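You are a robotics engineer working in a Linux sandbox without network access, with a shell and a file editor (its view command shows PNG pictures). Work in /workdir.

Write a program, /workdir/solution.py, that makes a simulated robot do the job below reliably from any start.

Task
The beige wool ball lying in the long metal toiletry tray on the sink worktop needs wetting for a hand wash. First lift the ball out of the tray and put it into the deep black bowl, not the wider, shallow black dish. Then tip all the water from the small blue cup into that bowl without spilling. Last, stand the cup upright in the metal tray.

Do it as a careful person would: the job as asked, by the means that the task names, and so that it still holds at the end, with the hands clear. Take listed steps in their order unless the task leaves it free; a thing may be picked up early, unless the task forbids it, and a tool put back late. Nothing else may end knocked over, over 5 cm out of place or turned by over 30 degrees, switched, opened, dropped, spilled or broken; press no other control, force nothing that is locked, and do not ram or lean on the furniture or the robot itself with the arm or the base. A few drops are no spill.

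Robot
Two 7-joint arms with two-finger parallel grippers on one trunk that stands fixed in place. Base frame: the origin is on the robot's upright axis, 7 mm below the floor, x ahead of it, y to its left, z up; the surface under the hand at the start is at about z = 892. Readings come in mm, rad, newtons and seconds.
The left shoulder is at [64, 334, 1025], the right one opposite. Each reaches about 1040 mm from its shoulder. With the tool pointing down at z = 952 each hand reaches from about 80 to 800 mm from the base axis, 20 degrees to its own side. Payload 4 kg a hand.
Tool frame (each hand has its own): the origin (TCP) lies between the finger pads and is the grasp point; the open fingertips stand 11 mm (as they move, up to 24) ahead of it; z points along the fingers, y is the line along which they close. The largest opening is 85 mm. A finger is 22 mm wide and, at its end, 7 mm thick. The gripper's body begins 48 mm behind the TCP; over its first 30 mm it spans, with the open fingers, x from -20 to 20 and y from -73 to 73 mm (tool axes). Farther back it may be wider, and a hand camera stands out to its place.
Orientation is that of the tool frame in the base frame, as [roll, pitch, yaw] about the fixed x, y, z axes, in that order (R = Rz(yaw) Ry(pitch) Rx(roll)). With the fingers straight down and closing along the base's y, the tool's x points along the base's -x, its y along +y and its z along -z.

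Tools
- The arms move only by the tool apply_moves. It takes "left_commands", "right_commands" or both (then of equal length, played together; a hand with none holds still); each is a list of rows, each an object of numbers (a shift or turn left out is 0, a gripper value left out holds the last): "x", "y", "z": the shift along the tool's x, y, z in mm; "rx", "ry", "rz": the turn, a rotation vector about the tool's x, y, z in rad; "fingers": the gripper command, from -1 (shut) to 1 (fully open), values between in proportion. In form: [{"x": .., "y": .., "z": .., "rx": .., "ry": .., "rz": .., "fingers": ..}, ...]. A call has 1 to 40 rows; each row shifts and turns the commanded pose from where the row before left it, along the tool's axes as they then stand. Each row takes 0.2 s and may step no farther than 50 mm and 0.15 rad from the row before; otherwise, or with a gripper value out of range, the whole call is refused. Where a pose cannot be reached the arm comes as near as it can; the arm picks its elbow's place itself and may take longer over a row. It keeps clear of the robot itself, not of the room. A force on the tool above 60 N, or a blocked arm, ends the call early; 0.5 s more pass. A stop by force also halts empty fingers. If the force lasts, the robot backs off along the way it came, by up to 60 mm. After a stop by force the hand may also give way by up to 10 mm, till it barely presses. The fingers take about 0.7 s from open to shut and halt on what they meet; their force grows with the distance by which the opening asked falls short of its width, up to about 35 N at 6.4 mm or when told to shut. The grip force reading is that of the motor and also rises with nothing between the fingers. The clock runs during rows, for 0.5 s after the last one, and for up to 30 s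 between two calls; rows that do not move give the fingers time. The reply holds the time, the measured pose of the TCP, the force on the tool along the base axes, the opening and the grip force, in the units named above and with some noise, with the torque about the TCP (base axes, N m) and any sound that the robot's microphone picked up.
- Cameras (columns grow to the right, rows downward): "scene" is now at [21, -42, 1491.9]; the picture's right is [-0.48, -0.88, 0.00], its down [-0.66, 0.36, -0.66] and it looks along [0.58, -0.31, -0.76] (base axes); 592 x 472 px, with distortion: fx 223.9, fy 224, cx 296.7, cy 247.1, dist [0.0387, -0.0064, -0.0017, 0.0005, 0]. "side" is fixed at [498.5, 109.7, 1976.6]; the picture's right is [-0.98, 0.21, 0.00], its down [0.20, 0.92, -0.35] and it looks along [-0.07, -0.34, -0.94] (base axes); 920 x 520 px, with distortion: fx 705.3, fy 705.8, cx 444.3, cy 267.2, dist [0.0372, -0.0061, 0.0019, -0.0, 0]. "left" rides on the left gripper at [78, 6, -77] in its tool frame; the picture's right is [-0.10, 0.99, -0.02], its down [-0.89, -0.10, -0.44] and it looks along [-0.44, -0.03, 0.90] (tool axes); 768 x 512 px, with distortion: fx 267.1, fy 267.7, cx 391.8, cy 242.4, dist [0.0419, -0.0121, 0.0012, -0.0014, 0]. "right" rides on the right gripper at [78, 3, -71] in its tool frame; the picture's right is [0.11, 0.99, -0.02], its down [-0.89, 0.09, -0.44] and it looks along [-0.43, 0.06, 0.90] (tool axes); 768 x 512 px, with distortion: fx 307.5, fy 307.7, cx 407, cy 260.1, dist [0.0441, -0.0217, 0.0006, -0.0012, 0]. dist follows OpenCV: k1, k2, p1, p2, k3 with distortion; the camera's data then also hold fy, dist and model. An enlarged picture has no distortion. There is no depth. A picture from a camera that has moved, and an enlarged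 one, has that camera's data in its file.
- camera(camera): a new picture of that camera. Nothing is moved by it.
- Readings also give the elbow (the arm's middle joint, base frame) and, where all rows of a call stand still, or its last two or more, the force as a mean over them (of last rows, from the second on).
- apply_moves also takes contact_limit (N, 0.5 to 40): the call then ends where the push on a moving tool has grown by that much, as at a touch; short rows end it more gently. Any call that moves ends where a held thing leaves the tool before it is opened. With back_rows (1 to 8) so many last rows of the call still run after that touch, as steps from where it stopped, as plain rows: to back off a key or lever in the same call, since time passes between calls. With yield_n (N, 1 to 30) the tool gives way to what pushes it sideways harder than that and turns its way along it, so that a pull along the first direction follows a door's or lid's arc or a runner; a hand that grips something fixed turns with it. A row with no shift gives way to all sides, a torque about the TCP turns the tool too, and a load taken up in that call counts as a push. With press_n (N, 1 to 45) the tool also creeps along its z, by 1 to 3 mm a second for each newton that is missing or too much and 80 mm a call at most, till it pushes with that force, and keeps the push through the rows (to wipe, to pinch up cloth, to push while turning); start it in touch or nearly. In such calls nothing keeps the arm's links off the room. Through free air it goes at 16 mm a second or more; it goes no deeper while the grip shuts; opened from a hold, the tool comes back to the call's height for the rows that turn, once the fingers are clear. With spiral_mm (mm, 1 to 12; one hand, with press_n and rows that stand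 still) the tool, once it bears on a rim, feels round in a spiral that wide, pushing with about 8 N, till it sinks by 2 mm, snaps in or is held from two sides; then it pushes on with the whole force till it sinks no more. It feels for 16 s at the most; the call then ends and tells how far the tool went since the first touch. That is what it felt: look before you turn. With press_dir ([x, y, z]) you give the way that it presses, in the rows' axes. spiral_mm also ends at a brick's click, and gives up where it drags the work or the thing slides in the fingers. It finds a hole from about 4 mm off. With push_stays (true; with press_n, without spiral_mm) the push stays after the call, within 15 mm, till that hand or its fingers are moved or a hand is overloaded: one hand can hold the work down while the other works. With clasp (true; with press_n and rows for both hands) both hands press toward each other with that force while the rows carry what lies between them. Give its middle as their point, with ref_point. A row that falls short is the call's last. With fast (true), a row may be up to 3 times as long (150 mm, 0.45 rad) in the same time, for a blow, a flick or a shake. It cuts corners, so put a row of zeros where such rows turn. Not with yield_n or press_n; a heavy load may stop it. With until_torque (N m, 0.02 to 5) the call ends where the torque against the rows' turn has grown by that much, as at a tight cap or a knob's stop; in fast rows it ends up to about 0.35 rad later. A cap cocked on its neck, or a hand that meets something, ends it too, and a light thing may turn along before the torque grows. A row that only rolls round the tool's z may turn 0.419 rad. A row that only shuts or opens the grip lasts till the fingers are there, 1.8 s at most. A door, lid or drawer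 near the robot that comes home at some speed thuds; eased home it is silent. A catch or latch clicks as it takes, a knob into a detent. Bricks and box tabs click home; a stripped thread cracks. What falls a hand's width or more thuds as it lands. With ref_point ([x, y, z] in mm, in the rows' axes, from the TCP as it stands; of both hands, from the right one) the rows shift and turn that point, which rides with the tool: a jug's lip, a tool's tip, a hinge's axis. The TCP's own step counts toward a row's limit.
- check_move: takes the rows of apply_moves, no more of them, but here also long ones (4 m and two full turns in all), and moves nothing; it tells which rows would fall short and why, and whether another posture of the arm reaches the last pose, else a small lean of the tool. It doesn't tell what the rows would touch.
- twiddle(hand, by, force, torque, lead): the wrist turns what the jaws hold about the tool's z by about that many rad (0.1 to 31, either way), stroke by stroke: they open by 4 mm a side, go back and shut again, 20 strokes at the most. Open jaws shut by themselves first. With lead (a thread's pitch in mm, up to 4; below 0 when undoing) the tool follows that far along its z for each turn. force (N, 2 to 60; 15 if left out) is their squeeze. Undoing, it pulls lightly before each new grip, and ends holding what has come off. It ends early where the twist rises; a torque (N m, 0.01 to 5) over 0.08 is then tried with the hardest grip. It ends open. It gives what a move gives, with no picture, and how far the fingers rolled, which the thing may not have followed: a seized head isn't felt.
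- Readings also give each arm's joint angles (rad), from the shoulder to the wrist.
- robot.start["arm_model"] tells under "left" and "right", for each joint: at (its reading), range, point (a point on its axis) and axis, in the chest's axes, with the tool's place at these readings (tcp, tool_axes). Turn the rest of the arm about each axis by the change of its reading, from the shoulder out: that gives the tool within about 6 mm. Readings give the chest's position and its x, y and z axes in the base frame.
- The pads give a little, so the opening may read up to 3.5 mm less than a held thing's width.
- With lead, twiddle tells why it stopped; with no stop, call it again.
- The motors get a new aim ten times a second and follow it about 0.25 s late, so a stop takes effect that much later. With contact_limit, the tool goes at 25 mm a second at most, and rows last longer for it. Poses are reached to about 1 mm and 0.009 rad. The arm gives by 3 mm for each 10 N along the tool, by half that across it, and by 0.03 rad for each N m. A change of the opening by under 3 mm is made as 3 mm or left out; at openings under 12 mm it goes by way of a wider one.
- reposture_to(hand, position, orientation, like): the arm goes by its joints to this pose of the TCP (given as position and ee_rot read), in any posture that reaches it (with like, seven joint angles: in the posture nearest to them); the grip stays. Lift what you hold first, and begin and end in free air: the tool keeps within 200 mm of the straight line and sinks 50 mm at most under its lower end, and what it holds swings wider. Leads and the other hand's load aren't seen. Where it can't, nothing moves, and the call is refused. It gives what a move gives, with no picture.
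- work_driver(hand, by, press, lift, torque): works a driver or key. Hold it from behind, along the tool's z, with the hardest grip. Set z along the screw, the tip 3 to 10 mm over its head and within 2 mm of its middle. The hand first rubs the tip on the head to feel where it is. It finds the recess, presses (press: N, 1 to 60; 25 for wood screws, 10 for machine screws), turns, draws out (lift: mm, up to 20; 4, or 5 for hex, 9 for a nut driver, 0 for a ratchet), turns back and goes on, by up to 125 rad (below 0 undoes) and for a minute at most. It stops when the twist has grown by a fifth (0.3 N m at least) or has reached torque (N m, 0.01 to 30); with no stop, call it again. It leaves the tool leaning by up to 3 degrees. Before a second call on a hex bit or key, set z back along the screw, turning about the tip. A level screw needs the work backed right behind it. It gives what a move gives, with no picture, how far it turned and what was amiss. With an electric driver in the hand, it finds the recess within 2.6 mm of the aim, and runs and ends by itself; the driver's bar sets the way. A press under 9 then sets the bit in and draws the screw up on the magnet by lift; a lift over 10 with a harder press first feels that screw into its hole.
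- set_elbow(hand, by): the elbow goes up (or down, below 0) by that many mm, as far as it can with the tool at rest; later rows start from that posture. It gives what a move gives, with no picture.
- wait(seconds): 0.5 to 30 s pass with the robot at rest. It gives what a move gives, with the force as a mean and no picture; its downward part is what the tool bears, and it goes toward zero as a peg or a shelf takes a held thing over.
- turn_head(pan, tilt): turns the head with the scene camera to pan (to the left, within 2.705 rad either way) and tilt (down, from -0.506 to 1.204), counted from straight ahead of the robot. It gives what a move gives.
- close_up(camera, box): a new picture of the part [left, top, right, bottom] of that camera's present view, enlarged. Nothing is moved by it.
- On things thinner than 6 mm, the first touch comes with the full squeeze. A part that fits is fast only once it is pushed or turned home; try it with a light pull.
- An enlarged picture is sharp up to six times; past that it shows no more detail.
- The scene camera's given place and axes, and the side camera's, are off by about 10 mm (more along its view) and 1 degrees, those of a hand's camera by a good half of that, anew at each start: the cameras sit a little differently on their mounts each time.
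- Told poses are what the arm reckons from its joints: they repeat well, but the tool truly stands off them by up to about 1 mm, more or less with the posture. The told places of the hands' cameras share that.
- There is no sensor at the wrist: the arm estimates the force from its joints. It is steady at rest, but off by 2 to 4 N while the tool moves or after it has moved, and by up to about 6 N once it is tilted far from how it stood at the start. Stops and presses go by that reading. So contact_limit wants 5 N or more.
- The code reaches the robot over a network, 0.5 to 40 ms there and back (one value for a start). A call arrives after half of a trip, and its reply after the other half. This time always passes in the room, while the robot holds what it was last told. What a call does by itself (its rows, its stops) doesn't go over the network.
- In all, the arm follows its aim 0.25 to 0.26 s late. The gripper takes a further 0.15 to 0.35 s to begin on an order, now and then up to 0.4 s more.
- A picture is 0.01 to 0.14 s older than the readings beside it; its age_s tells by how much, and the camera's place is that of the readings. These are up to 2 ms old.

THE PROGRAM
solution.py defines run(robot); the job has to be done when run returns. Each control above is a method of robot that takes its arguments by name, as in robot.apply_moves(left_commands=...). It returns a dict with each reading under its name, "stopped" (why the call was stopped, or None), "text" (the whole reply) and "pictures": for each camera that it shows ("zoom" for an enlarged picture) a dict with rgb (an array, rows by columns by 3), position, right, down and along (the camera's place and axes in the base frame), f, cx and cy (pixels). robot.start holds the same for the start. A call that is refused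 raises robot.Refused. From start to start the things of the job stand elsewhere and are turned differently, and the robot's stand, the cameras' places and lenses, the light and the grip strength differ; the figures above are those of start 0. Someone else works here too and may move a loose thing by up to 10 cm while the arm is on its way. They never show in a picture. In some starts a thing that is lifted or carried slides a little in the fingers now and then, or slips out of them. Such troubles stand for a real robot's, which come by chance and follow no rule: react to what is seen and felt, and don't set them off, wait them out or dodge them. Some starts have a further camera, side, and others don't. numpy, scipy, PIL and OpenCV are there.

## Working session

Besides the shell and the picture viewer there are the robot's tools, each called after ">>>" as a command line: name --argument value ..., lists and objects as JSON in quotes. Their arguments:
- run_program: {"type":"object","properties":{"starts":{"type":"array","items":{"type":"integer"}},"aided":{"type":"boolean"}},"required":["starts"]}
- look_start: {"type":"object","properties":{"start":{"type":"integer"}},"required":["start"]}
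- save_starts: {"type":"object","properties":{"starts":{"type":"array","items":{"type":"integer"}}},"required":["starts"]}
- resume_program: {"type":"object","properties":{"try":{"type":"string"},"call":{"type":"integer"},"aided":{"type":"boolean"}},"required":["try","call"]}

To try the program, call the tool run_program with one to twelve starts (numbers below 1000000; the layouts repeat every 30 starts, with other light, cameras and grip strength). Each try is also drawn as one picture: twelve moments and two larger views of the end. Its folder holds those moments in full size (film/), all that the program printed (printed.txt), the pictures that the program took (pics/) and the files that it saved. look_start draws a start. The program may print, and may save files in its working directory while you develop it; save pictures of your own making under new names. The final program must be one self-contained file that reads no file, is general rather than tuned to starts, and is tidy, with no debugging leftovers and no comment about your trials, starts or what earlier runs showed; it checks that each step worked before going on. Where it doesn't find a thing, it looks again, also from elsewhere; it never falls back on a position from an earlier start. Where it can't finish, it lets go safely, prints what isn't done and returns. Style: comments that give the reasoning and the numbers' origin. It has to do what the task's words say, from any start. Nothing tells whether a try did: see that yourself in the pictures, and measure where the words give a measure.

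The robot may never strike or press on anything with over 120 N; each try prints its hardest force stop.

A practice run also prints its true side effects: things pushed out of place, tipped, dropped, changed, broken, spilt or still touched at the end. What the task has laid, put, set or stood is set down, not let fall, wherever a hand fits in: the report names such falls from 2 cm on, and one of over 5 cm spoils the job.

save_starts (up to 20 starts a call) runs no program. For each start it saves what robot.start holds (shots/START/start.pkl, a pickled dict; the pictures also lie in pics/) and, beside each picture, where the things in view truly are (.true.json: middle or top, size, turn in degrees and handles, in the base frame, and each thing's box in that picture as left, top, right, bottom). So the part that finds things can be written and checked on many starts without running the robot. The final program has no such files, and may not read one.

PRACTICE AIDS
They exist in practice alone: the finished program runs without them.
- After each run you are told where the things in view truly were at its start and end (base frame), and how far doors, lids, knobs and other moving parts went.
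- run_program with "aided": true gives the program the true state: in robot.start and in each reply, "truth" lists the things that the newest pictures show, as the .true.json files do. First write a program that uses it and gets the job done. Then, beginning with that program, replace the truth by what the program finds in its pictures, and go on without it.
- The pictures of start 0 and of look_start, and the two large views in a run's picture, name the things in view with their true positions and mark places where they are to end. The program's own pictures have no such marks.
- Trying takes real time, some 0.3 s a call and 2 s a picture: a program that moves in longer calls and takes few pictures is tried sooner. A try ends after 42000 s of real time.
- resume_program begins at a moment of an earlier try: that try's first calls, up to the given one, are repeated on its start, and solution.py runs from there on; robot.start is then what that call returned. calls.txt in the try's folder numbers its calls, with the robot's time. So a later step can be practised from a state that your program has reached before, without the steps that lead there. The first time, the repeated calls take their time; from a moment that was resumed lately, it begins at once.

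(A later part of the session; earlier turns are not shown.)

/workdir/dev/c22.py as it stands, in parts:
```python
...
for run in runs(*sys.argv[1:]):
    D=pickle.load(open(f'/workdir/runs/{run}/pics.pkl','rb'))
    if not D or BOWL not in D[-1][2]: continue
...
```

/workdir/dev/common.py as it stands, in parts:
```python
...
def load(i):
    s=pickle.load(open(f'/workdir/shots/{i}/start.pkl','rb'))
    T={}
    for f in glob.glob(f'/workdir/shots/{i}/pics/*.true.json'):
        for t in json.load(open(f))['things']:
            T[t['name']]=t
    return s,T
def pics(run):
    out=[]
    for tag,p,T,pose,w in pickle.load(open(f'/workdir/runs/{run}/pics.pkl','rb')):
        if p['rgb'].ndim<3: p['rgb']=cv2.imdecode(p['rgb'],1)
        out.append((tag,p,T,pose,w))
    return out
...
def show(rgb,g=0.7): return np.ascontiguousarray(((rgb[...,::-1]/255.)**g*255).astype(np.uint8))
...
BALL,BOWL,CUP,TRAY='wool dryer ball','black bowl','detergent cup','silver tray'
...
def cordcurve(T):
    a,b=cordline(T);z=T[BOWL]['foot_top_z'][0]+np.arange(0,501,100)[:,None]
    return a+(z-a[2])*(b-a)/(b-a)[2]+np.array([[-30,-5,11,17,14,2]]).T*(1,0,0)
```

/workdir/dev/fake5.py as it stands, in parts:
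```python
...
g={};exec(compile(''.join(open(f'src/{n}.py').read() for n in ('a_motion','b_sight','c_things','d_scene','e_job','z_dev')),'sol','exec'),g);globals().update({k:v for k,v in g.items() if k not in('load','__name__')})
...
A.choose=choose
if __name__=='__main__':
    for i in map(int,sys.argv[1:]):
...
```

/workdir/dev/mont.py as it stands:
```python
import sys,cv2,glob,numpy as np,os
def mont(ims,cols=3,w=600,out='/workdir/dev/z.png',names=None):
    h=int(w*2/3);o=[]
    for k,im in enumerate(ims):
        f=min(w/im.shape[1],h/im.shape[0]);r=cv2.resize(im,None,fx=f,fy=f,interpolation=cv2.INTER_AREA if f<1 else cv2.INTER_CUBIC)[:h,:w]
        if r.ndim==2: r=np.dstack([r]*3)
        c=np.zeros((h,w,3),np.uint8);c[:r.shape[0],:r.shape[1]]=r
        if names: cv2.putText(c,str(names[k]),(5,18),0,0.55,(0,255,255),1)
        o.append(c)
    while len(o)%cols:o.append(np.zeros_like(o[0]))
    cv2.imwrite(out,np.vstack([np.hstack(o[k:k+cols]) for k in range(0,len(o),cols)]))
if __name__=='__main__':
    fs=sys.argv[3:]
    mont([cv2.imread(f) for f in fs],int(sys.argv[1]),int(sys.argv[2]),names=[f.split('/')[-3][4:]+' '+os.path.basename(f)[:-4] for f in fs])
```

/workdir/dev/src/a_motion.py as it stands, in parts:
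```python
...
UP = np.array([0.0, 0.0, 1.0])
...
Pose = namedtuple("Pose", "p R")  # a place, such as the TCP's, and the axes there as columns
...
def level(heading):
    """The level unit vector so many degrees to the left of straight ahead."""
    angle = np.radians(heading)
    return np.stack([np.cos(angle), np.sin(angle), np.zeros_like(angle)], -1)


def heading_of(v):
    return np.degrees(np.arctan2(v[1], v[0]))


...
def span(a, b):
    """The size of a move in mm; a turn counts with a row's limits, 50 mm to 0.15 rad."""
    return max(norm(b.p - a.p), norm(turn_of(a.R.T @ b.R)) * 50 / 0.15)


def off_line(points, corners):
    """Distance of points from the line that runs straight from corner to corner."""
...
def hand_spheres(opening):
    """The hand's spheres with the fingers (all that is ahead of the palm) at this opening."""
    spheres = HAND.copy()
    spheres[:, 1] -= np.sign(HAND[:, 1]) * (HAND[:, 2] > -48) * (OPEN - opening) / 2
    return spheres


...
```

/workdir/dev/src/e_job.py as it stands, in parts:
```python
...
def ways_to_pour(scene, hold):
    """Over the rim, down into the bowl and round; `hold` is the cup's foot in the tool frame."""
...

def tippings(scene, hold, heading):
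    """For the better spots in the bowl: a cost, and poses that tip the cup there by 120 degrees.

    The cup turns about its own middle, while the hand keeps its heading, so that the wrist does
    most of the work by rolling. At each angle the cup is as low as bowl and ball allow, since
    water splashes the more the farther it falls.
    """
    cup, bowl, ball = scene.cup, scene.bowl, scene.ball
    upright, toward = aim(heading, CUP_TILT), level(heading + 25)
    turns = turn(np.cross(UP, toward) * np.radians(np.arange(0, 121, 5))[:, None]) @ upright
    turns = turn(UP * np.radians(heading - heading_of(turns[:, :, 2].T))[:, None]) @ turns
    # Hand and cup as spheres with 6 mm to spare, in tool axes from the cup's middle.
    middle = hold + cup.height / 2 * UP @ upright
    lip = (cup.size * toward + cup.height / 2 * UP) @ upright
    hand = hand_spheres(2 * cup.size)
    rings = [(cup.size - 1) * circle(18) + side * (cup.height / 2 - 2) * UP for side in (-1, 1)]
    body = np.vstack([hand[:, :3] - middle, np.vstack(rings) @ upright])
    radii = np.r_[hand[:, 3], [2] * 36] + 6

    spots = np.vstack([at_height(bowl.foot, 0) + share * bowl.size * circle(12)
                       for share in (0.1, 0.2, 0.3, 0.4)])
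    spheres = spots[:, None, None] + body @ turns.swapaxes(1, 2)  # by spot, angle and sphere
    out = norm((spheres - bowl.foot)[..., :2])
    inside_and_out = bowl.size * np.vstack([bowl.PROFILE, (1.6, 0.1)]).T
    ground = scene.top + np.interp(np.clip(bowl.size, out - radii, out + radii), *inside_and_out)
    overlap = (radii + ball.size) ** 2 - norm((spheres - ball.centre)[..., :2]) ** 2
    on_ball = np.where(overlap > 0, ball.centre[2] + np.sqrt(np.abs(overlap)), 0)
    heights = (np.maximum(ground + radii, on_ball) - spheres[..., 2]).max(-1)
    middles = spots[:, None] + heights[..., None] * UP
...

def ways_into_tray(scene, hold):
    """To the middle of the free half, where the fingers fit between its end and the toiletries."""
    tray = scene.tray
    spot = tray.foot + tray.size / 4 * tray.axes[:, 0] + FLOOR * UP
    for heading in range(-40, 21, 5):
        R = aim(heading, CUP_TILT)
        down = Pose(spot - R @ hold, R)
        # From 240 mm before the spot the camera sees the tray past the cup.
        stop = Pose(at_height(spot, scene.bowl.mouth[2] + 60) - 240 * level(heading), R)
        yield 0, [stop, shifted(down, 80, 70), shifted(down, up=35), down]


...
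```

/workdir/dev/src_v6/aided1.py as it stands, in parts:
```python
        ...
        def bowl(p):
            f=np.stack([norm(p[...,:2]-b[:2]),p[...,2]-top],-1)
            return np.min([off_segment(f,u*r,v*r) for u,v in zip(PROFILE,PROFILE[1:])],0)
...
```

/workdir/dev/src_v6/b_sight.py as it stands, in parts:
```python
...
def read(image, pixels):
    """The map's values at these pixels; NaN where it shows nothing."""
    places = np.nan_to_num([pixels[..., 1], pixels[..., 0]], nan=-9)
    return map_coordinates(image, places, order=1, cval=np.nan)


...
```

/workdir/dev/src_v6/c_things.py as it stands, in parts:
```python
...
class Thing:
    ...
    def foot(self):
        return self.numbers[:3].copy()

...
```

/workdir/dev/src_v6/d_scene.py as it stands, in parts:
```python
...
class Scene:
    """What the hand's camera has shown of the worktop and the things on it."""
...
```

>>> run_program --starts '[28,88,118,148,638,0,20,23]' --aided true

```text
start 28: the program ran to its end; ended at 126 s after 68 calls; force stops 0; side effects: none; picture: runs/067_start28/film.png
truly, at the start (base frame, mm): wool dryer ball middle [938.0, -33.0, 894.0], turned 23.0 degrees; black bowl middle [659.0, -93.0, 898.0], turned -177.0 degrees; detergent cup middle [510.0, -78.0, 873.0], turned 105.0 degrees; silver tray middle [954.0, -115.0, 867.0], turned -177.0 degrees; hair dryer cord middle [505.0, -214.0, 882.0]
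truly, at the end (base frame, mm): wool dryer ball middle [653.0, -100.0, 895.0], turned -37.0 degrees; black bowl middle [659.0, -93.0, 898.0], turned -177.0 degrees; detergent cup middle [948.0, -49.0, 877.0], turned 162.0 degrees; silver tray middle [954.0, -115.0, 867.0], turned -177.0 degrees; hair oil bottle middle [948.0, -143.0, 935.0], turned -107.0 degrees; hair dryer stand middle [819.0, -192.0, 1125.0], turned -177.0 degrees; hand cream tube middle [965.0, -198.0, 944.0], turned -122.0 degrees; cold tap middle [955.0, 262.0, 898.0], turned to 0.0 degrees (shut 0.0, open 120.0); faucet spout middle [897.0, 311.0, 954.0], turned to 0.0 degrees (shut -40.0, open 40.0); hair dryer middle [830.0, -182.0, 1409.0], turned 166.0 degrees; hair dryer switch middle [795.0, -193.0, 1414.0], slid to 0.0 (shut 0.0, open 22.0); hair drawer middle [593.0, -145.0, 736.0], slid to 0.0 (shut 0.0, open 349.0); hair dryer cord middle [505.0, -214.0, 882.0]; hot tap middle [948.0, 377.0, 898.0], turned to 0.0 degrees (shut 0.0, open 120.0)
truly, parts that move: hair dryer switch slides from 0 (shut) to 22 (open) mm: 0 at the start, 0 to 0 on the way, 0 at the end; cold tap turns from 0 (shut) to 120 (open) degrees: 0 at the start, 0 to 0 on the way, 0 at the end; faucet spout turns from -40 (shut) to 40 (open) degrees: 0 at the start, 0 to 0 on the way, 0 at the end; hair drawer slides from 0 (shut) to 349 (open) mm: 0 at the start, 0 to 0 on the way, 0 at the end; hot tap turns from 0 (shut) to 120 (open) degrees: 0 at the start, 0 to 0 on the way, 0 at the end; washing machine power button slides from 0 (shut) to 4 (open) mm: -0 at the start, -0 to -0 on the way, -0 at the end
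All steps are done.

start 88: the program ran to its end; ended at 126 s after 68 calls; force stops 0; side effects: something was spilt; picture: runs/067_start88/film.png
truly, at the start (base frame, mm): wool dryer ball middle [938.0, -33.0, 894.0], turned 23.0 degrees; black bowl middle [659.0, -93.0, 898.0], turned -177.0 degrees; detergent cup middle [510.0, -78.0, 873.0], turned 105.0 degrees; silver tray middle [954.0, -115.0, 867.0], turned -177.0 degrees; hair dryer cord middle [505.0, -214.0, 882.0]
truly, at the end (base frame, mm): wool dryer ball middle [673.0, -124.0, 895.0], turned -24.0 degrees; black bowl middle [659.0, -93.0, 898.0], turned -177.0 degrees; detergent cup middle [949.0, -47.0, 877.0], turned 168.0 degrees; silver tray middle [954.0, -115.0, 867.0], turned -177.0 degrees; hair oil bottle middle [948.0, -143.0, 935.0], turned -107.0 degrees; hair dryer stand middle [819.0, -192.0, 1125.0], turned -177.0 degrees; hand cream tube middle [965.0, -198.0, 944.0], turned -122.0 degrees; cold tap middle [955.0, 262.0, 898.0], turned to 0.0 degrees (shut 0.0, open 120.0); faucet spout middle [897.0, 311.0, 954.0], turned to 0.0 degrees (shut -40.0, open 40.0); hair dryer middle [830.0, -182.0, 1409.0], turned 166.0 degrees; hair dryer switch middle [795.0, -193.0, 1414.0], slid to 0.0 (shut 0.0, open 22.0); hair drawer middle [593.0, -145.0, 736.0], slid to 0.0 (shut 0.0, open 349.0); hair dryer cord middle [505.0, -214.0, 882.0]; hot tap middle [948.0, 377.0, 898.0], turned to 0.0 degrees (shut 0.0, open 120.0)
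truly, parts that move: hair dryer switch slides from 0 (shut) to 22 (open) mm: 0 at the start, 0 to 0 on the way, 0 at the end; cold tap turns from 0 (shut) to 120 (open) degrees: 0 at the start, 0 to 0 on the way, 0 at the end; faucet spout turns from -40 (shut) to 40 (open) degrees: 0 at the start, 0 to 0 on the way, 0 at the end; hair drawer slides from 0 (shut) to 349 (open) mm: 0 at the start, 0 to 0 on the way, 0 at the end; hot tap turns from 0 (shut) to 120 (open) degrees: 0 at the start, 0 to 0 on the way, 0 at the end; washing machine power button slides from 0 (shut) to 4 (open) mm: -0 at the start, -0 to -0 on the way, -0 at the end
All steps are done.

start 118: the program ran to its end; ended at 129 s after 68 calls; force stops 0; side effects: something was spilt; picture: runs/067_start118/film.png
truly, at the start (base frame, mm): wool dryer ball middle [938.0, -33.0, 894.0], turned 23.0 degrees; black bowl middle [659.0, -93.0, 898.0], turned -177.0 degrees; detergent cup middle [510.0, -78.0, 873.0], turned 105.0 degrees; silver tray middle [954.0, -115.0, 867.0], turned -177.0 degrees; hair dryer cord middle [505.0, -214.0, 882.0]
truly, at the end (base frame, mm): wool dryer ball middle [676.0, -121.0, 895.0], turned -23.0 degrees; black bowl middle [659.0, -93.0, 898.0], turned -177.0 degrees; detergent cup middle [947.0, -47.0, 877.0], turned 155.0 degrees; silver tray middle [954.0, -115.0, 867.0], turned -177.0 degrees; hair oil bottle middle [948.0, -143.0, 935.0], turned -107.0 degrees; hair dryer stand middle [819.0, -192.0, 1125.0], turned -177.0 degrees; hand cream tube middle [965.0, -198.0, 944.0], turned -122.0 degrees; cold tap middle [955.0, 262.0, 898.0], turned to 0.0 degrees (shut 0.0, open 120.0); faucet spout middle [897.0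, 311.0, 954.0], turned to 0.0 degrees (shut -40.0, open 40.0); hair dryer middle [830.0, -182.0, 1409.0], turned 166.0 degrees; hair dryer switch middle [795.0, -193.0, 1414.0], slid to 0.0 (shut 0.0, open 22.0); hair drawer middle [593.0, -145.0, 736.0], slid to 0.0 (shut 0.0, open 349.0); hair dryer cord middle [505.0, -214.0, 882.0]; hot tap middle [948.0, 377.0, 898.0], turned to 0.0 degrees (shut 0.0, open 120.0)
truly, parts that move: hair dryer switch slides from 0 (shut) to 22 (open) mm: 0 at the start, 0 to 0 on the way, 0 at the end; cold tap turns from 0 (shut) to 120 (open) degrees: 0 at the start, 0 to 0 on the way, 0 at the end; faucet spout turns from -40 (shut) to 40 (open) degrees: 0 at the start, 0 to 0 on the way, 0 at the end; hair drawer slides from 0 (shut) to 349 (open) mm: 0 at the start, 0 to 0 on the way, 0 at the end; hot tap turns from 0 (shut) to 120 (open) degrees: 0 at the start, 0 to 0 on the way, 0 at the end; washing machine power button slides from 0 (shut) to 4 (open) mm: -0 at the start, -0 to -0 on the way, -0 at the end
All steps are done.

start 148: the program ran to its end; ended at 128 s after 68 calls; force stops 0; side effects: none; picture: runs/067_start148/film.png
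truly, at the start (base frame, mm): wool dryer ball middle [938.0, -34.0, 894.0], turned 23.0 degrees; black bowl middle [659.0, -93.0, 898.0], turned -177.0 degrees; detergent cup middle [510.0, -78.0, 873.0], turned 105.0 degrees; silver tray middle [954.0, -115.0, 867.0], turned -177.0 degrees; hair dryer cord middle [505.0, -214.0, 882.0]
truly, at the end (base frame, mm): wool dryer ball middle [676.0, -121.0, 896.0], turned -25.0 degrees; black bowl middle [659.0, -93.0, 898.0], turned -177.0 degrees; detergent cup middle [950.0, -47.0, 877.0], turned 165.0 degrees; silver tray middle [954.0, -115.0, 867.0], turned -177.0 degrees; hair oil bottle middle [948.0, -144.0, 935.0], turned -107.0 degrees; hair dryer stand middle [819.0, -192.0, 1125.0], turned -177.0 degrees; hand cream tube middle [965.0, -199.0, 944.0], turned -122.0 degrees; cold tap middle [956.0, 261.0, 898.0], turned to 0.0 degrees (shut 0.0, open 120.0); faucet spout middle [897.0, 311.0, 954.0], turned to 0.0 degrees (shut -40.0, open 40.0); hair dryer middle [830.0, -182.0, 1409.0], turned 166.0 degrees; hair dryer switch middle [795.0, -194.0, 1414.0], slid to 0.0 (shut 0.0, open 22.0); hair drawer middle [593.0, -145.0, 736.0], slid to 0.0 (shut 0.0, open 349.0); hair dryer cord middle [505.0, -214.0, 882.0]; hot tap middle [949.0, 377.0, 898.0], turned to 0.0 degrees (shut 0.0, open 120.0)
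truly, parts that move: hair dryer switch slides from 0 (shut) to 22 (open) mm: 0 at the start, 0 to 0 on the way, 0 at the end; cold tap turns from 0 (shut) to 120 (open) degrees: 0 at the start, 0 to 0 on the way, 0 at the end; faucet spout turns from -40 (shut) to 40 (open) degrees: 0 at the start, 0 to 0 on the way, 0 at the end; hair drawer slides from 0 (shut) to 349 (open) mm: 0 at the start, 0 to 0 on the way, 0 at the end; hot tap turns from 0 (shut) to 120 (open) degrees: 0 at the start, 0 to 0 on the way, 0 at the end; washing machine power button slides from 0 (shut) to 4 (open) mm: -0 at the start, -0 to -0 on the way, -0 at the end
All steps are done.

start 638: the program ran to its end; ended at 126 s after 68 calls; force stops 0; side effects: none; picture: runs/067_start638/film.png
truly, at the start (base frame, mm): wool dryer ball middle [873.0, -67.0, 1013.0], turned 66.0 degrees; black bowl middle [563.0, -138.0, 1018.0], turned -174.0 degrees; detergent cup middle [347.0, -124.0, 989.0], turned 165.0 degrees; silver tray middle [896.0, -143.0, 982.0], turned -173.0 degrees; hair dryer cord middle [397.0, -284.0, 999.0]; hair drawer middle [491.0, -201.0, 835.0], slid to 0.0 (shut 0.0, open 393.0); hair dryer stand middle [749.0, -241.0, 1273.0], turned -174.0 degrees; faucet spout middle [806.0, 329.0, 1080.0], turned to 0.0 degrees (shut -40.0, open 40.0)
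truly, at the end (base frame, mm): wool dryer ball middle [595.0, -158.0, 1014.0], turned 14.0 degrees; black bowl middle [563.0, -138.0, 1018.0], turned -174.0 degrees; detergent cup middle [884.0, -69.0, 993.0], turned -170.0 degrees; silver tray middle [896.0, -143.0, 982.0], turned -173.0 degrees; hair oil bottle middle [891.0, -175.0, 1054.0], turned -103.0 degrees; hair dryer stand middle [749.0, -241.0, 1273.0], turned -174.0 degrees; hand cream tube middle [914.0, -236.0, 1079.0], turned -118.0 degrees; cold tap middle [875.0, 277.0, 1017.0], turned to 0.0 degrees (shut 0.0, open 120.0); faucet spout middle [806.0, 329.0, 1080.0], turned to 0.0 degrees (shut -40.0, open 40.0)
truly, parts that move: hair drawer slides from 0 (shut) to 393 (open) mm: 0 at the start, 0 to 0 on the way, 0 at the end; faucet spout turns from -40 (shut) to 40 (open) degrees: 0 at the start, 0 to 0 on the way, 0 at the end; hair dryer switch slides from 0 (shut) to 25 (open) mm: 0 at the start, 0 to 0 on the way, 0 at the end; cold tap turns from 0 (shut) to 120 (open) degrees: 0 at the start, 0 to 0 on the way, 0 at the end
All steps are done.

start 0: the program ran to its end; ended at 129 s after 68 calls; force stops 0; side effects: none; picture: runs/067_start0/film.png
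truly, at the start (base frame, mm): wool dryer ball middle [801.0, -220.0, 928.0], turned -75.0 degrees; black bowl middle [416.0, -239.0, 933.0], turned 94.0 degrees; detergent cup middle [262.0, -272.0, 907.0], turned 138.0 degrees; silver tray middle [796.0, -310.0, 900.0], turned 178.0 degrees; hair dryer cord middle [325.0, -371.0, 916.0]; hair dryer switch middle [624.0, -381.0, 1464.0], slid to 0.0 (shut 0.0, open 23.0); hair dryer stand middle [649.0, -382.0, 1166.0], turned 177.0 degrees; hair dryer middle [662.0, -373.0, 1460.0], turned 160.0 degrees
truly, at the end (base frame, mm): wool dryer ball middle [400.0, -249.0, 930.0], turned -139.0 degrees; black bowl middle [417.0, -239.0, 933.0], turned 94.0 degrees; detergent cup middle [800.0, -241.0, 910.0], turned -178.0 degrees; silver tray middle [796.0, -310.0, 900.0], turned 178.0 degrees; hair oil bottle middle [787.0, -338.0, 970.0], turned -112.0 degrees; hair dryer stand middle [649.0, -382.0, 1166.0], turned 177.0 degrees; hand cream tube middle [798.0, -397.0, 986.0], turned -127.0 degrees; cold tap middle [837.0, 68.0, 932.0], turned to 0.0 degrees (shut 0.0, open 120.0); faucet spout middle [782.0, 125.0, 990.0], turned to 0.0 degrees (shut -40.0, open 40.0); hair dryer middle [662.0, -373.0, 1460.0], turned 160.0 degrees; hot tap middle [842.0, 187.0, 932.0], turned to 0.0 degrees (shut 0.0, open 120.0); hair dryer switch middle [624.0, -381.0, 1464.0], slid to 0.0 (shut 0.0, open 23.0)
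truly, parts that move: hair dryer switch slides from 0 (shut) to 23 (open) mm: 0 at the start, 0 to 0 on the way, 0 at the end; faucet spout turns from -40 (shut) to 40 (open) degrees: 0 at the start, 0 to 0 on the way, 0 at the end; cold tap turns from 0 (shut) to 120 (open) degrees: 0 at the start, 0 to 0 on the way, 0 at the end; hot tap turns from 0 (shut) to 120 (open) degrees: 0 at the start, 0 to 0 on the way, 0 at the end; hair drawer slides from 0 (shut) to 360 (open) mm: 0 at the start, 0 to 0 on the way, 0 at the end
All steps are done.

start 20: the program ran to its end; ended at 127 s after 68 calls; force stops 0; side effects: hair dryer cord was pushed out of place; picture: runs/067_start20/film.png
truly, at the start (base frame, mm): wool dryer ball middle [868.0, -120.0, 1014.0], turned -79.0 degrees; black bowl middle [450.0, -341.0, 1020.0], turned 82.0 degrees; detergent cup middle [282.0, -151.0, 990.0], turned 20.0 degrees; silver tray middle [878.0, -202.0, 983.0], turned -178.0 degrees; hair dryer cord middle [363.0, -322.0, 999.0]; hair drawer middle [464.0, -238.0, 833.0], slid to 0.0 (shut 0.0, open 400.0); hair dryer stand middle [722.0, -297.0, 1279.0], turned -178.0 degrees
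truly, at the end (base frame, mm): wool dryer ball middle [435.0, -367.0, 1016.0], turned -126.0 degrees; black bowl middle [450.0, -341.0, 1020.0], turned 82.0 degrees; detergent cup middle [873.0, -126.0, 995.0], turned 47.0 degrees; silver tray middle [878.0, -202.0, 983.0], turned -178.0 degrees; hair oil bottle middle [870.0, -235.0, 1059.0], turned -108.0 degrees; hair dryer stand middle [722.0, -297.0, 1279.0], turned -178.0 degrees; hand cream tube middle [888.0, -298.0, 1082.0], turned -123.0 degrees; cold tap middle [887.0, 220.0, 1019.0], turned to 0.0 degrees (shut 0.0, open 120.0); faucet spout middle [821.0, 278.0, 1083.0], turned to 0.0 degrees (shut -40.0, open 40.0)
truly, parts that move: hair drawer slides from 0 (shut) to 400 (open) mm: 0 at the start, 0 to 0 on the way, 0 at the end; faucet spout turns from -40 (shut) to 40 (open) degrees: 0 at the start, 0 to 0 on the way, 0 at the end; cold tap turns from 0 (shut) to 120 (open) degrees: 0 at the start, 0 to 0 on the way, 0 at the end; washing machine power button slides from 0 (shut) to 4 (open) mm: -0 at the start, -0 to -0 on the way, -0 at the end
All steps are done.

start 23: the program ran to its end; ended at 127 s after 68 calls; force stops 0; side effects: none; picture: runs/067_start23/film.png
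truly, at the start (base frame, mm): wool dryer ball middle [941.0, -119.0, 1027.0], turned -155.0 degrees; black bowl middle [564.0, -379.0, 1032.0], turned -3.0 degrees; detergent cup middle [353.0, -171.0, 1002.0], turned -179.0 degrees; silver tray middle [963.0, -197.0, 995.0], turned -174.0 degrees; hair dryer cord middle [451.0, -347.0, 1012.0]; hair drawer middle [548.0, -262.0, 844.0], slid to 0.0 (shut 0.0, open 404.0); hair dryer stand middle [813.0, -303.0, 1294.0], turned -174.0 degrees
truly, at the end (base frame, mm): wool dryer ball middle [566.0, -408.0, 1028.0], turned 147.0 degrees; black bowl middle [564.0, -379.0, 1032.0], turned -3.0 degrees; detergent cup middle [952.0, -120.0, 1007.0], turned -151.0 degrees; silver tray middle [963.0, -197.0, 995.0], turned -174.0 degrees; hair oil bottle middle [958.0, -230.0, 1072.0], turned -104.0 degrees; hair dryer stand middle [813.0, -303.0, 1294.0], turned -174.0 degrees; hand cream tube middle [980.0, -293.0, 1097.0], turned -119.0 degrees; cold tap middle [944.0, 229.0, 1031.0], turned to 0.0 degrees (shut 0.0, open 120.0); faucet spout middle [873.0, 283.0, 1096.0], turned to 0.0 degrees (shut -40.0, open 40.0)
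truly, parts that move: hair drawer slides from 0 (shut) to 404 (open) mm: 0 at the start, 0 to 0 on the way, 0 at the end; faucet spout turns from -40 (shut) to 40 (open) degrees: 0 at the start, 0 to 0 on the way, 0 at the end; cold tap turns from 0 (shut) to 120 (open) degrees: 0 at the start, 0 to 0 on the way, 0 at the end
All steps are done.
```

```bash
cd /workdir/dev; cat > q4.py <<'E'
from common import *
import sys
for r in sys.argv[1:]:
    P=pickle.load(open(f'/workdir/runs/{r}/pics.pkl','rb'));c0=None;print(r)
    for k,q in enumerate(P):
        T=q[2]
        if 'hair dryer cord' not in T or BALL not in T: continue
        c=np.array(T['hair dryer cord']['corners'])
        if c0 is None: c0=c;print(c0.tolist())
        if k>8: print(' ',k,q[0][:28].ljust(28),'cord',(c-c0).astype(int).tolist(),np.array(T['hair dryer cord']['centre']).astype(int),'ball',np.subtract(T[BALL]['centre'],T[BOWL]['centre']).astype(int))
E
python3 q4.py 067_start20; python3 q4.py 067_start28 | sed 's/cord.*ball/ball/' | tail -14 | awk '{printf "%s ", $0} END {print ""}' | tr -s ' '; tail -13 ../runs/067_start20/calls.txt | tr '\n' ';'; tail -13 ../runs/067_start28/calls.txt | tr '\n' ';'; python3 mont.py 3 620 ../runs/067_start20/film/{00,05,08,09,10,11}*
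```

```text
067_start20
[[673.0, -381.0, 1518.0], [673.0, -381.0, 1518.0], [224.0, -294.0, 922.0], [225.0, -301.0, 421.0]]
  9 move_ball.approach           cord [[0, 0, 0], [0, 0, 0], [0, 0, 0], [0, 0, 0]] [ 362 -321  999] ball [ -3  97 110]
  10 move_ball.mind_bowl          cord [[0, 0, 0], [0, 0, 0], [0, 0, 0], [0, 0, 0]] [ 362 -321  999] ball [10 14 62]
  11 move_ball                    cord [[-2, 1, 0], [-2, 1, 0], [0, -4, -2], [0, -4, -2]] [ 361 -323  999] ball [-15 -26  -4]
  12 pour.pick_up.approach        cord [[-2, 1, 0], [-2, 1, 0], [0, -4, -2], [0, -4, -2]] [ 361 -323  999] ball [-15 -26  -4]
  13 pour.pick_up                 cord [[-2, 1, 0], [-2, 1, 0], [0, -4, -2], [0, -4, -2]] [ 361 -323  999] ball [-15 -26  -4]
  14 pour.pick_up                 cord [[-2, 1, 0], [-2, 1, 0], [0, -4, -2], [0, -4, -2]] [ 361 -323  999] ball [-15 -26  -4]
  15 pour.pick_up.check_hold      cord [[-2, 1, 0], [-2, 1, 0], [0, -4, -2], [0, -4, -2]] [ 361 -323  999] ball [-15 -26  -4]
  16 pour.approach.check_hold     cord [[-2, 1, 0], [-2, 1, 0], [0, -4, -2], [0, -4, -2]] [ 361 -323  999] ball [-15 -26  -4]
  17 pour.approach                cord [[-2, 1, 0], [-2, 1, 0], [0, -4, -2], [0, -4, -2]] [ 361 -323  999] ball [-15 -26  -4]
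  18 pour.mind_bowl               cord [[-2, 1, 0], [-2, 1, 0], [0, -4, -2], [0, -4, -2]] [ 361 -323  999] ball [-15 -26  -4]
  19 pour.check_hold              cord [[-105, 151, 7], [-111, 161, -21], [-6, 127, 8], [8, 61, -31]] [ 308 -189  992] ball [-15 -26  -4]
  20 stand_cup.approach.check_hol cord [[-104, 151, 6], [-110, 160, -22], [-22, 128, -19], [-8, 82, -44]] [ 316 -187  971] ball [-15 -26  -4]
  21 stand_cup.approach           cord [[-104, 151, 6], [-104, 151, 6], [-18, 126, -14], [0, 49, -44]] [ 319 -198  970] ball [-15 -26  -4]
  22 stand_cup.check_hold         cord [[-104, 151, 6], [-104, 151, 6], [-18, 126, -14], [0, 49, -44]] [ 319 -198  970] ball [-15 -26  -4]
  23 stand_cup                    cord [[-104, 151, 6], [-104, 151, 6], [-18, 126, -14], [0, 49, -44]] [ 319 -198  970] ball [-15 -26  -4]
 10 move_ball.mind_bowl ball [-8 15 56] 11 move_ball ball [-6 -7 -3] 12 pour.pick_up.approach ball [-6 -7 -3] 13 pour.pick_up ball [-6 -7 -3] 14 pour.pick_up ball [-6 -7 -3] 15 pour.pick_up.check_hold ball [-6 -7 -3] 16 pour.approach.check_hold ball [-6 -7 -3] 17 pour.approach ball [-6 -7 -3] 18 pour.mind_bowl ball [-6 -7 -3] 19 pour.check_hold ball [-6 -7 -2] 20 stand_cup.approach.check_hol ball [-6 -7 -2] 21 stand_cup.approach ball [-6 -7 -3] 22 stand_cup.check_hold ball [-6 -7 -2] 23 stand_cup ball [-6 -7 -3] 
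56 105.0 s apply_moves;57 111.2 s apply_moves;58 116.2 s apply_moves;59 116.2 s camera;60 118.7 s apply_moves;61 118.8 s camera;62 118.9 s camera;63 121.1 s apply_moves;64 123.9 s apply_moves;65 124.0 s camera;66 125.4 s apply_moves;67 127.3 s apply_moves;68 127.3 s camera;56 102.9 s apply_moves;57 109.1 s apply_moves;58 113.8 s apply_moves;59 113.8 s camera;60 115.9 s apply_moves;61 115.9 s camera;62 116.0 s camera;63 119.0 s apply_moves;64 122.1 s apply_moves;65 122.1 s camera;66 124.2 s apply_moves;67 126.1 s apply_moves;68 126.1 s camera;
```

View /workdir/dev/z.png

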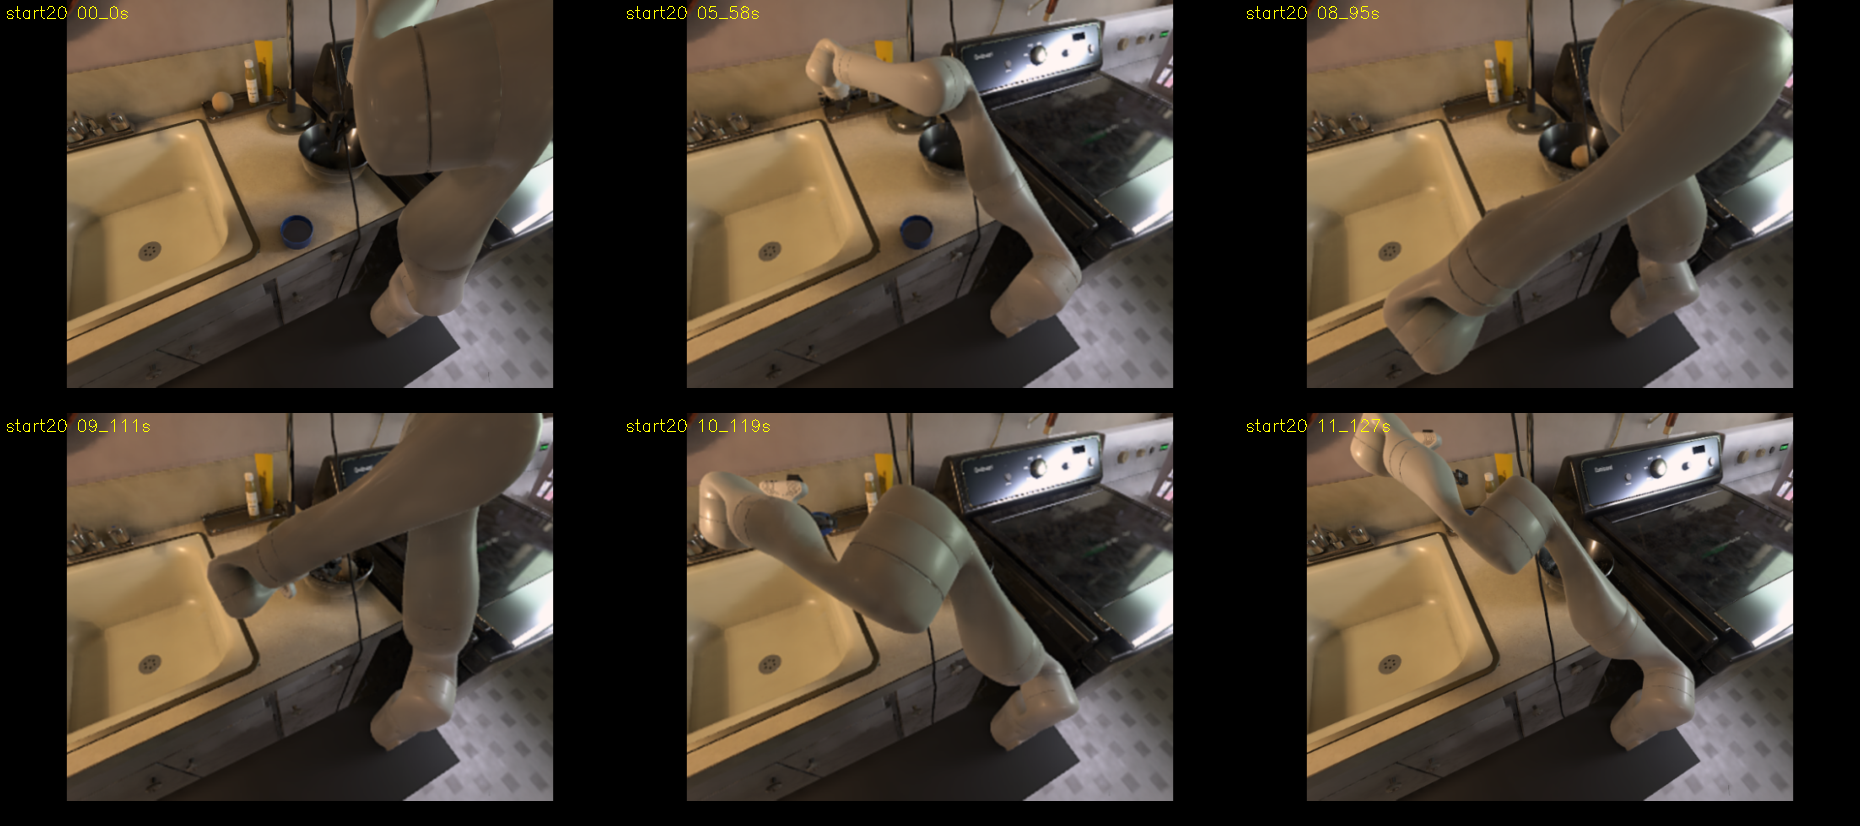

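```bash
cd /workdir/dev; ls ../runs/067_start20/pics | tail -14 | tr '\n' ' '; grep -E '^cord|plan|drop' ../runs/067_start20/log.txt | tail -10 | cut -c1-170; cat > q5.py <<'E'
from common import *
from mont import mont
P=pickle.load(open(f'/workdir/runs/067_start20/pics.pkl','rb'))
print(cordcurve(P[8][2]).round())
mont([show(cv2.imdecode(P[k][1]['rgb'],1)) for k in (17,18,19)],3,640,names=[P[k][0] for k in (17,18,19)])
E
python3 q5.py
```

```text
065_right.json 065_right.png 068_right.json 068_right.png 073_right.json 073_right.png 076_right.json 076_right.png 077_right.json 077_right.png 080_right.json 080_right.png 084_right.json 084_right.png   plan: #0 of 1/1 cost 0.1 head -10 tilt 45 room [105.  28.  54. 105. 132. 266. 317.] play 0.70 miss 0.0 travel 0.4
  plan: #104 of 82/288 cost 11.3 head -90 tilt 36 room [  7.  39. 103.  11. 250. 193.] play 0.23 miss 0.0 travel 3.0
  plan: #32 of 17/36 cost 10.9 head -90 tilt 36 room [  7. 150. 414.  11. 257. 196.] play 0.22 miss 0.0 travel 1.2
  plan: #6 of 5/12 cost 2.9 head -50 tilt 55 room [ 50. 171. 434.  83.  69.  52.] play 0.11 miss 0.0 travel 1.5
  plan: #0 of 1/1 cost 2.9 head -50 tilt 55 room [157. 374. 621. 126.  69.  52.] play 0.10 miss 0.0 travel 0.6
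  plan: #44 of 40/84 cost 11.7 head -60 tilt 55 room [  6. 155. 419.  11.  85.  69.] play 0.18 miss 0.0 travel 5.2
  plan: #8 of 9/12 cost 11.0 head -60 tilt 46 room [  6. 155. 419.  11. 179. 124.] play 0.29 miss 0.0 travel 4.4
   drop inside beside [-5. 40. 22.]
  plan: #3 of 9/13 cost 0.5 head -25 tilt 55 room [67. 35. 40. 99. 71. 41.] play 0.50 miss 0.0 travel 2.5
  plan: #0 of 1/1 cost 0.2 head -25 tilt 55 room [131.  35.  39. 111. 153. 109.] play 0.73 miss 0.0 travel 1.0
[[ 233. -302.  974.]
 [ 334. -316. 1074.]
 [ 425. -331. 1174.]
 [ 506. -345. 1274.]
 [ 579. -360. 1374.]
 [ 642. -375. 1474.]]
```

View /workdir/dev/z.png

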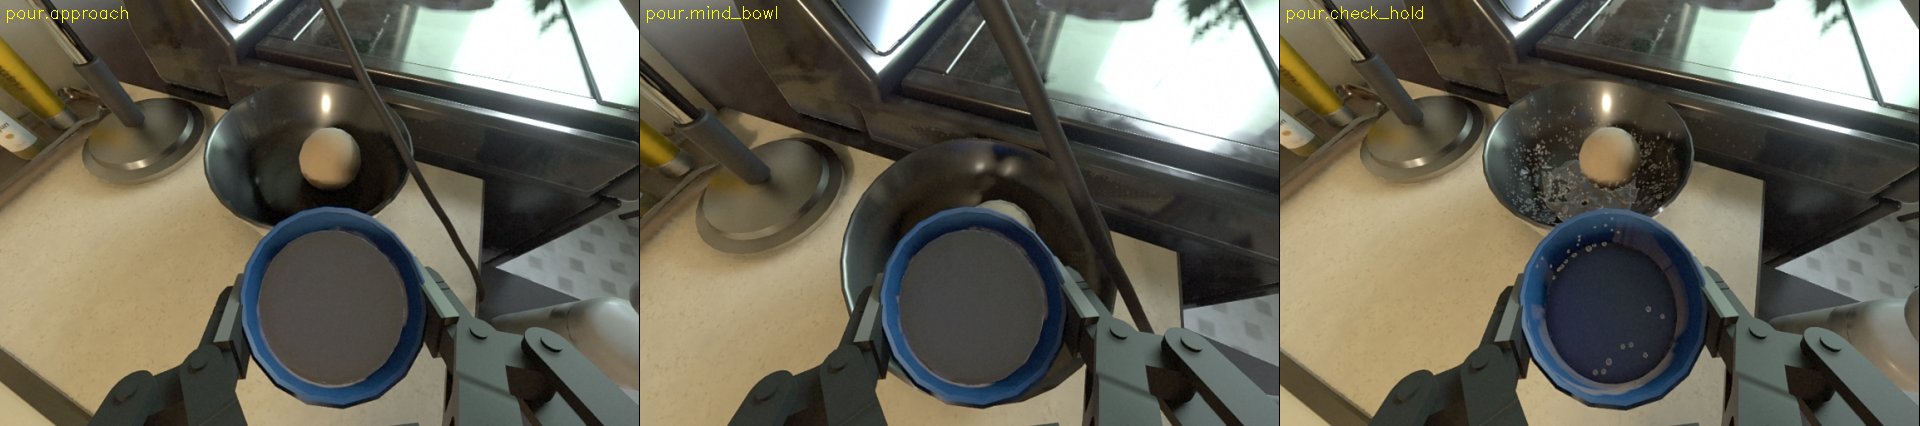

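```bash
cd /workdir/dev; grep '^cord' ../runs/067_start2[03]/log.txt; cat > g6.py <<'E'
from fake5 import *
import inspect
src=open('src/e_job.py').read();i=src.index('def tippings');j=src.index('def ways_into_tray');exec(src[i:j].replace('[:12]:','[:48]:'),g)
def scene(run):
    P=pickle.load(open(f'/workdir/runs/{run}/pics.pkl','rb'));q=[q for q in P if q[0]=='pour.mind_bowl'][0];S=Scene()
    for c in (Cup,Bowl,Ball,Tray): setattr(S,c.NAME,c(q[7][c.NAME],[]))
    S.top=S.bowl.foot[2];S.cord=cordcurve(P[8][2]);a=[q for q in P if q[0]=='pour.approach'][0];p=Pose(*a[3])
    return S,(a[7]['cup'][:3]-p.p)@p.R
for run in sys.argv[1:]:
    S,hold=scene(run);H=hand_spheres(2*S.cup.size);o=[]
    for cost,w in ways_to_pour(S,hold):
        P=np.array([p.p+H[:,:3]@p.R.T for p in w]);d=off_line(P,S.cord)-H[:,3];d2=off_line(P[2:]+15*UP,S.cord)-H[:,3]
        k,s=np.unravel_index(d.argmin(),d.shape)
        o.append((cost,d.min(),d[:,-1].min(),d2.min(),d2[:,-1].min(),k,s,heading_of(w[0].R[:,2]),*(w[2].p-S.bowl.mouth),*INFO[tuple(w[2].p)]))
    o=np.array(sorted(o));best=-99;print(run,'cost min cam min2 cam2 k sphere heading tcp drop inside beside')
    for r in o:
        if r[1]>best+1 or tuple(r[-3:])==(-5,40,22): best=max(best,r[1]);print('%.1f'%r[0],r[1:].round().astype(int))
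print(H[[0,1,2,3,4,5,9,19]])
E
python3 g6.py 067_start20 067_start23 058_start636 058_start612
```

```text
../runs/067_start20/log.txt:cord [ 430 -332  177  -35  -26    0] 22.604372
../runs/067_start23/log.txt:cord [ 511 -346  179  -24  -24    0] 18.928673
067_start20 cost min cam min2 cam2 k sphere heading tcp drop inside beside
-2.1 [-23  -5 -19  -1  12  20 -15   6  18  12 -21  40  41]
-2.1 [-17  -7 -17  -6  13  20 -30  13  12  12 -21  39  39]
-2.1 [-12  -2 -11  -1  19  17 -30  22  17   9 -24  29  48]
-1.7 [-11  -4 -13  -5  12  18 -45  14  13  12 -17  40  36]
-1.4 [-10  -7 -12 -12  14   7 -60  18   3  13 -14  39  31]
-1.1 [ -7   3  -9  -5   9  19 -75  28   4  11 -13  30  34]
-0.5 [ -9   8  -9   7   8  14 -60  -2  33   9  -5  40  22]
-0.5 [ -5   8  -7   1  10  15 -90  25  19   9  -5  35  22]
0.2 [   2   14   -3    6   12   15 -105   21   38    1    0   34   11]
0.7 [   3   14   -3    6   11   15 -105   35   24   11    2   28   21]
067_start23 cost min cam min2 cam2 k sphere heading tcp drop inside beside
-1.8 [-37 -18 -37 -23   8  20 -15  13  11  14 -18  38  35]
-1.8 [-31 -11 -31 -19  16  20 -15  22  16  13 -23  29  42]
-1.6 [-17  -5 -18 -11  12  21 -30  22  17  13 -20  29  40]
-1.1 [-12  -2 -12  -3  12   8 -30  11  28  10 -12  32  39]
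-0.5 [-13  -7 -13  -6  13  20 -30 -18  28   9  -5  40  22]
-0.4 [ -3  12  -8   5   8  19 -60  24  19  13  -5  32  26]
-0.0 [ -2  17  -6   9   9  19 -75  25  19  13  -1  34  17]
0.1 [  0  15  -9   8   9  15 -75  14  30  10   0  38  12]
0.6 [ 10  24   3  16  10  15 -90  20  39  10   2  31  10]Traceback (most recent call last):
  File "/workdir/dev/g6.py", line 10, in <module>
    S,hold=scene(run);H=hand_spheres(2*S.cup.size);o=[]
           ~~~~~^^^^^
  File "/workdir/dev/g6.py", line 7, in scene
    S.top=S.bowl.foot[2];S.cord=cordcurve(P[8][2]);a=[q for q in P if q[0]=='pour.approach'][0];p=Pose(*a[3])
                                ~~~~~~~~~^^^^^^^^^
  File "/workdir/dev/common.py", line 29, in cordcurve
    a,b=cordline(T);z=T[BOWL]['foot_top_z'][0]+np.arange(0,501,100)[:,None]
        ~~~~~~~~^^^
  File "/workdir/dev/common.py", line 24, in cordline
    c=np.array(T['hair dryer cord']['corners']);top=T[BOWL]['foot_top_z'][0]
               ~^^^^^^^^^^^^^^^^^^^
KeyError: 'hair dryer cord'
```

```bash
cd /workdir/dev; cat > g7.py <<'E'
from fake5 import *
src=open('src/e_job.py').read();i=src.index('def tippings');j=src.index('def ways_into_tray');exec(src[i:j].replace('[:12]:','[:60]:').replace('heading + 25','heading + SW').replace('0.3, 0.4)','0.3, 0.4,0.5)'),g)
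def scene(run):
    P=pickle.load(open(f'/workdir/runs/{run}/pics.pkl','rb'));q=[q for q in P if q[0]=='pour.mind_bowl'][0];S=Scene()
    for c in (Cup,Bowl,Ball,Tray): setattr(S,c.NAME,c(q[7][c.NAME],[]))
    S.top=S.bowl.foot[2];S.cord=cordcurve(P[8][2] or load(int(run.split('start')[1])%30)[1]);a=[q for q in P if q[0]=='pour.approach'][0];p=Pose(*a[3])
    return S,(a[7]['cup'][:3]-p.p)@p.R
if __name__=='__main__':
  for run in sys.argv[1:]:
    S,hold=scene(run);H=hand_spheres(2*S.cup.size);o=[]
    for sw in (25,35,45):
      g['SW']=sw
      for cost,w in ways_to_pour(S,hold):
        if heading_of(w[0].R[:,2])<-80: continue
        P=np.array([p.p+H[:,:3]@p.R.T for p in w]);d=off_line(P,S.cord)-H[:,3]
        k,s=np.unravel_index(d.argmin(),d.shape)
        o.append((cost,sw,d.min(),d[:,-1].min(),k,s,heading_of(w[0].R[:,2]),*(w[2].p-S.bowl.mouth),*INFO[tuple(w[2].p)]))
    o=np.array(sorted(o));best=-12;print(run,'cost sw min cam k sphere heading tcp drop inside beside')
    for r in o:
        if r[2]>best+3 and r[0]<4: best=r[2];print('%.1f'%r[0],r[1:].round().astype(int))
  g['SW']=25
  c,w=min(((c,w) for c,w in ways_to_pour(S,hold) if round(heading_of(w[0].R[:,2]))==-60),key=lambda a:a[0])
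  B=np.column_stack([level(-60),level(30),UP])
  for p in w[:2]+w[2::3]: print(((p.p-S.bowl.mouth)@B).round(),'tilt %.0f'%np.degrees(np.arccos(-p.R[2,2])),'cam',(p.R@[82,0,-96]@B).round(),'span %.0f'%span(p,w[2]))
E
python3 g7.py 067_start20 067_start23 058_start636 058_start612
```

```text
067_start20 cost sw min cam k sphere heading tcp drop inside beside
-1.4 [ 45  -7  -7   2  26 -75  24 -11  13 -17  29  34]
-0.7 [ 35  -2   5   7  15 -75  28   4  11 -10  29  39]
-0.3 [ 45   2  22   9  14 -75  14  30   8  -3  36  38]
2.6 [ 45   6  39  11  13 -75  -1  53  17  16  25  42]
067_start23 cost sw min cam k sphere heading tcp drop inside beside
-0.9 [ 35  -8   6  17  18 -60  28   4  14 -13  29  31]
-0.5 [ 35  -1  15   7  15 -60  13  30  10  -5  35  29]
-0.2 [ 45   2  15   7  15 -60  13  30  10  -2  34  35]
-0.2 [ 35   9  19   8  15 -75  25  19  13  -3  33  24]
-0.0 [ 45  13  19   8  15 -75  25  19  13  -1  31  30]
2.6 [ 45  17  18   6  15 -75  39   4  13   0  19  39]
058_start636 cost sw min cam k sphere heading tcp drop inside beside
-1.4 [ 25  -5  12   7  19 -60  26   4  13 -19  29  35]
-1.3 [ 25   1  21   7  19 -75  28   4  13 -16  30  37]
-1.2 [ 45   6   9  16  17 -75  15  -5  14 -12  38  23]
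-0.7 [ 35  13  21  16  18 -75  28   4  13 -11  29  38]
-0.7 [ 35  20  27   7  15 -75  24  19  12  -8  32  36]
2.7 [ 45  24  24   6  15 -75  37   4  11   0  18  47]
058_start612 cost sw min cam k sphere heading tcp drop inside beside
-1.3 [ 25  -6  18  16   8 -45  21  19  11 -15  31  37]
-1.1 [ 35   2  16  16  17 -60  26   6  13 -15  29  35]
-0.9 [ 45   9  11   7  15 -75  24  -8  14 -13  29  26]
-0.2 [ 45  17  33  10  15 -75  24  21  11  -3  31  34]
[-156.    0.   55.] tilt 55 cam [-32.  -0. 122.] span 171
[-17.  25.  55.] tilt 55 cam [-32.  -0. 122.] span 49
[ 8. 25. 13.] tilt 55 cam [-32.  -0. 122.] span 0
[ 9. 25. 12.] tilt 42 cam [ -4.  13. 125.] span 95
[11. 25. 10.] tilt 30 cam [ 17.  35. 120.] span 206
[11. 25. -2.] tilt 21 cam [  9.  67. 107.] span 369
[11. 25. -6.] tilt 22 cam [-44.  81.  86.] span 585
[10. 25. 23.] tilt 30 cam [-89.  67.  59.] span 738
[ 9. 25. 25.] tilt 42 cam [-112.   52.   29.] span 821
[ 7. 25. 36.] tilt 55 cam [-119.   41.   -4.] span 874
[ 7. 25. 68.] tilt 69 cam [-117.   32.  -36.] span 914
```

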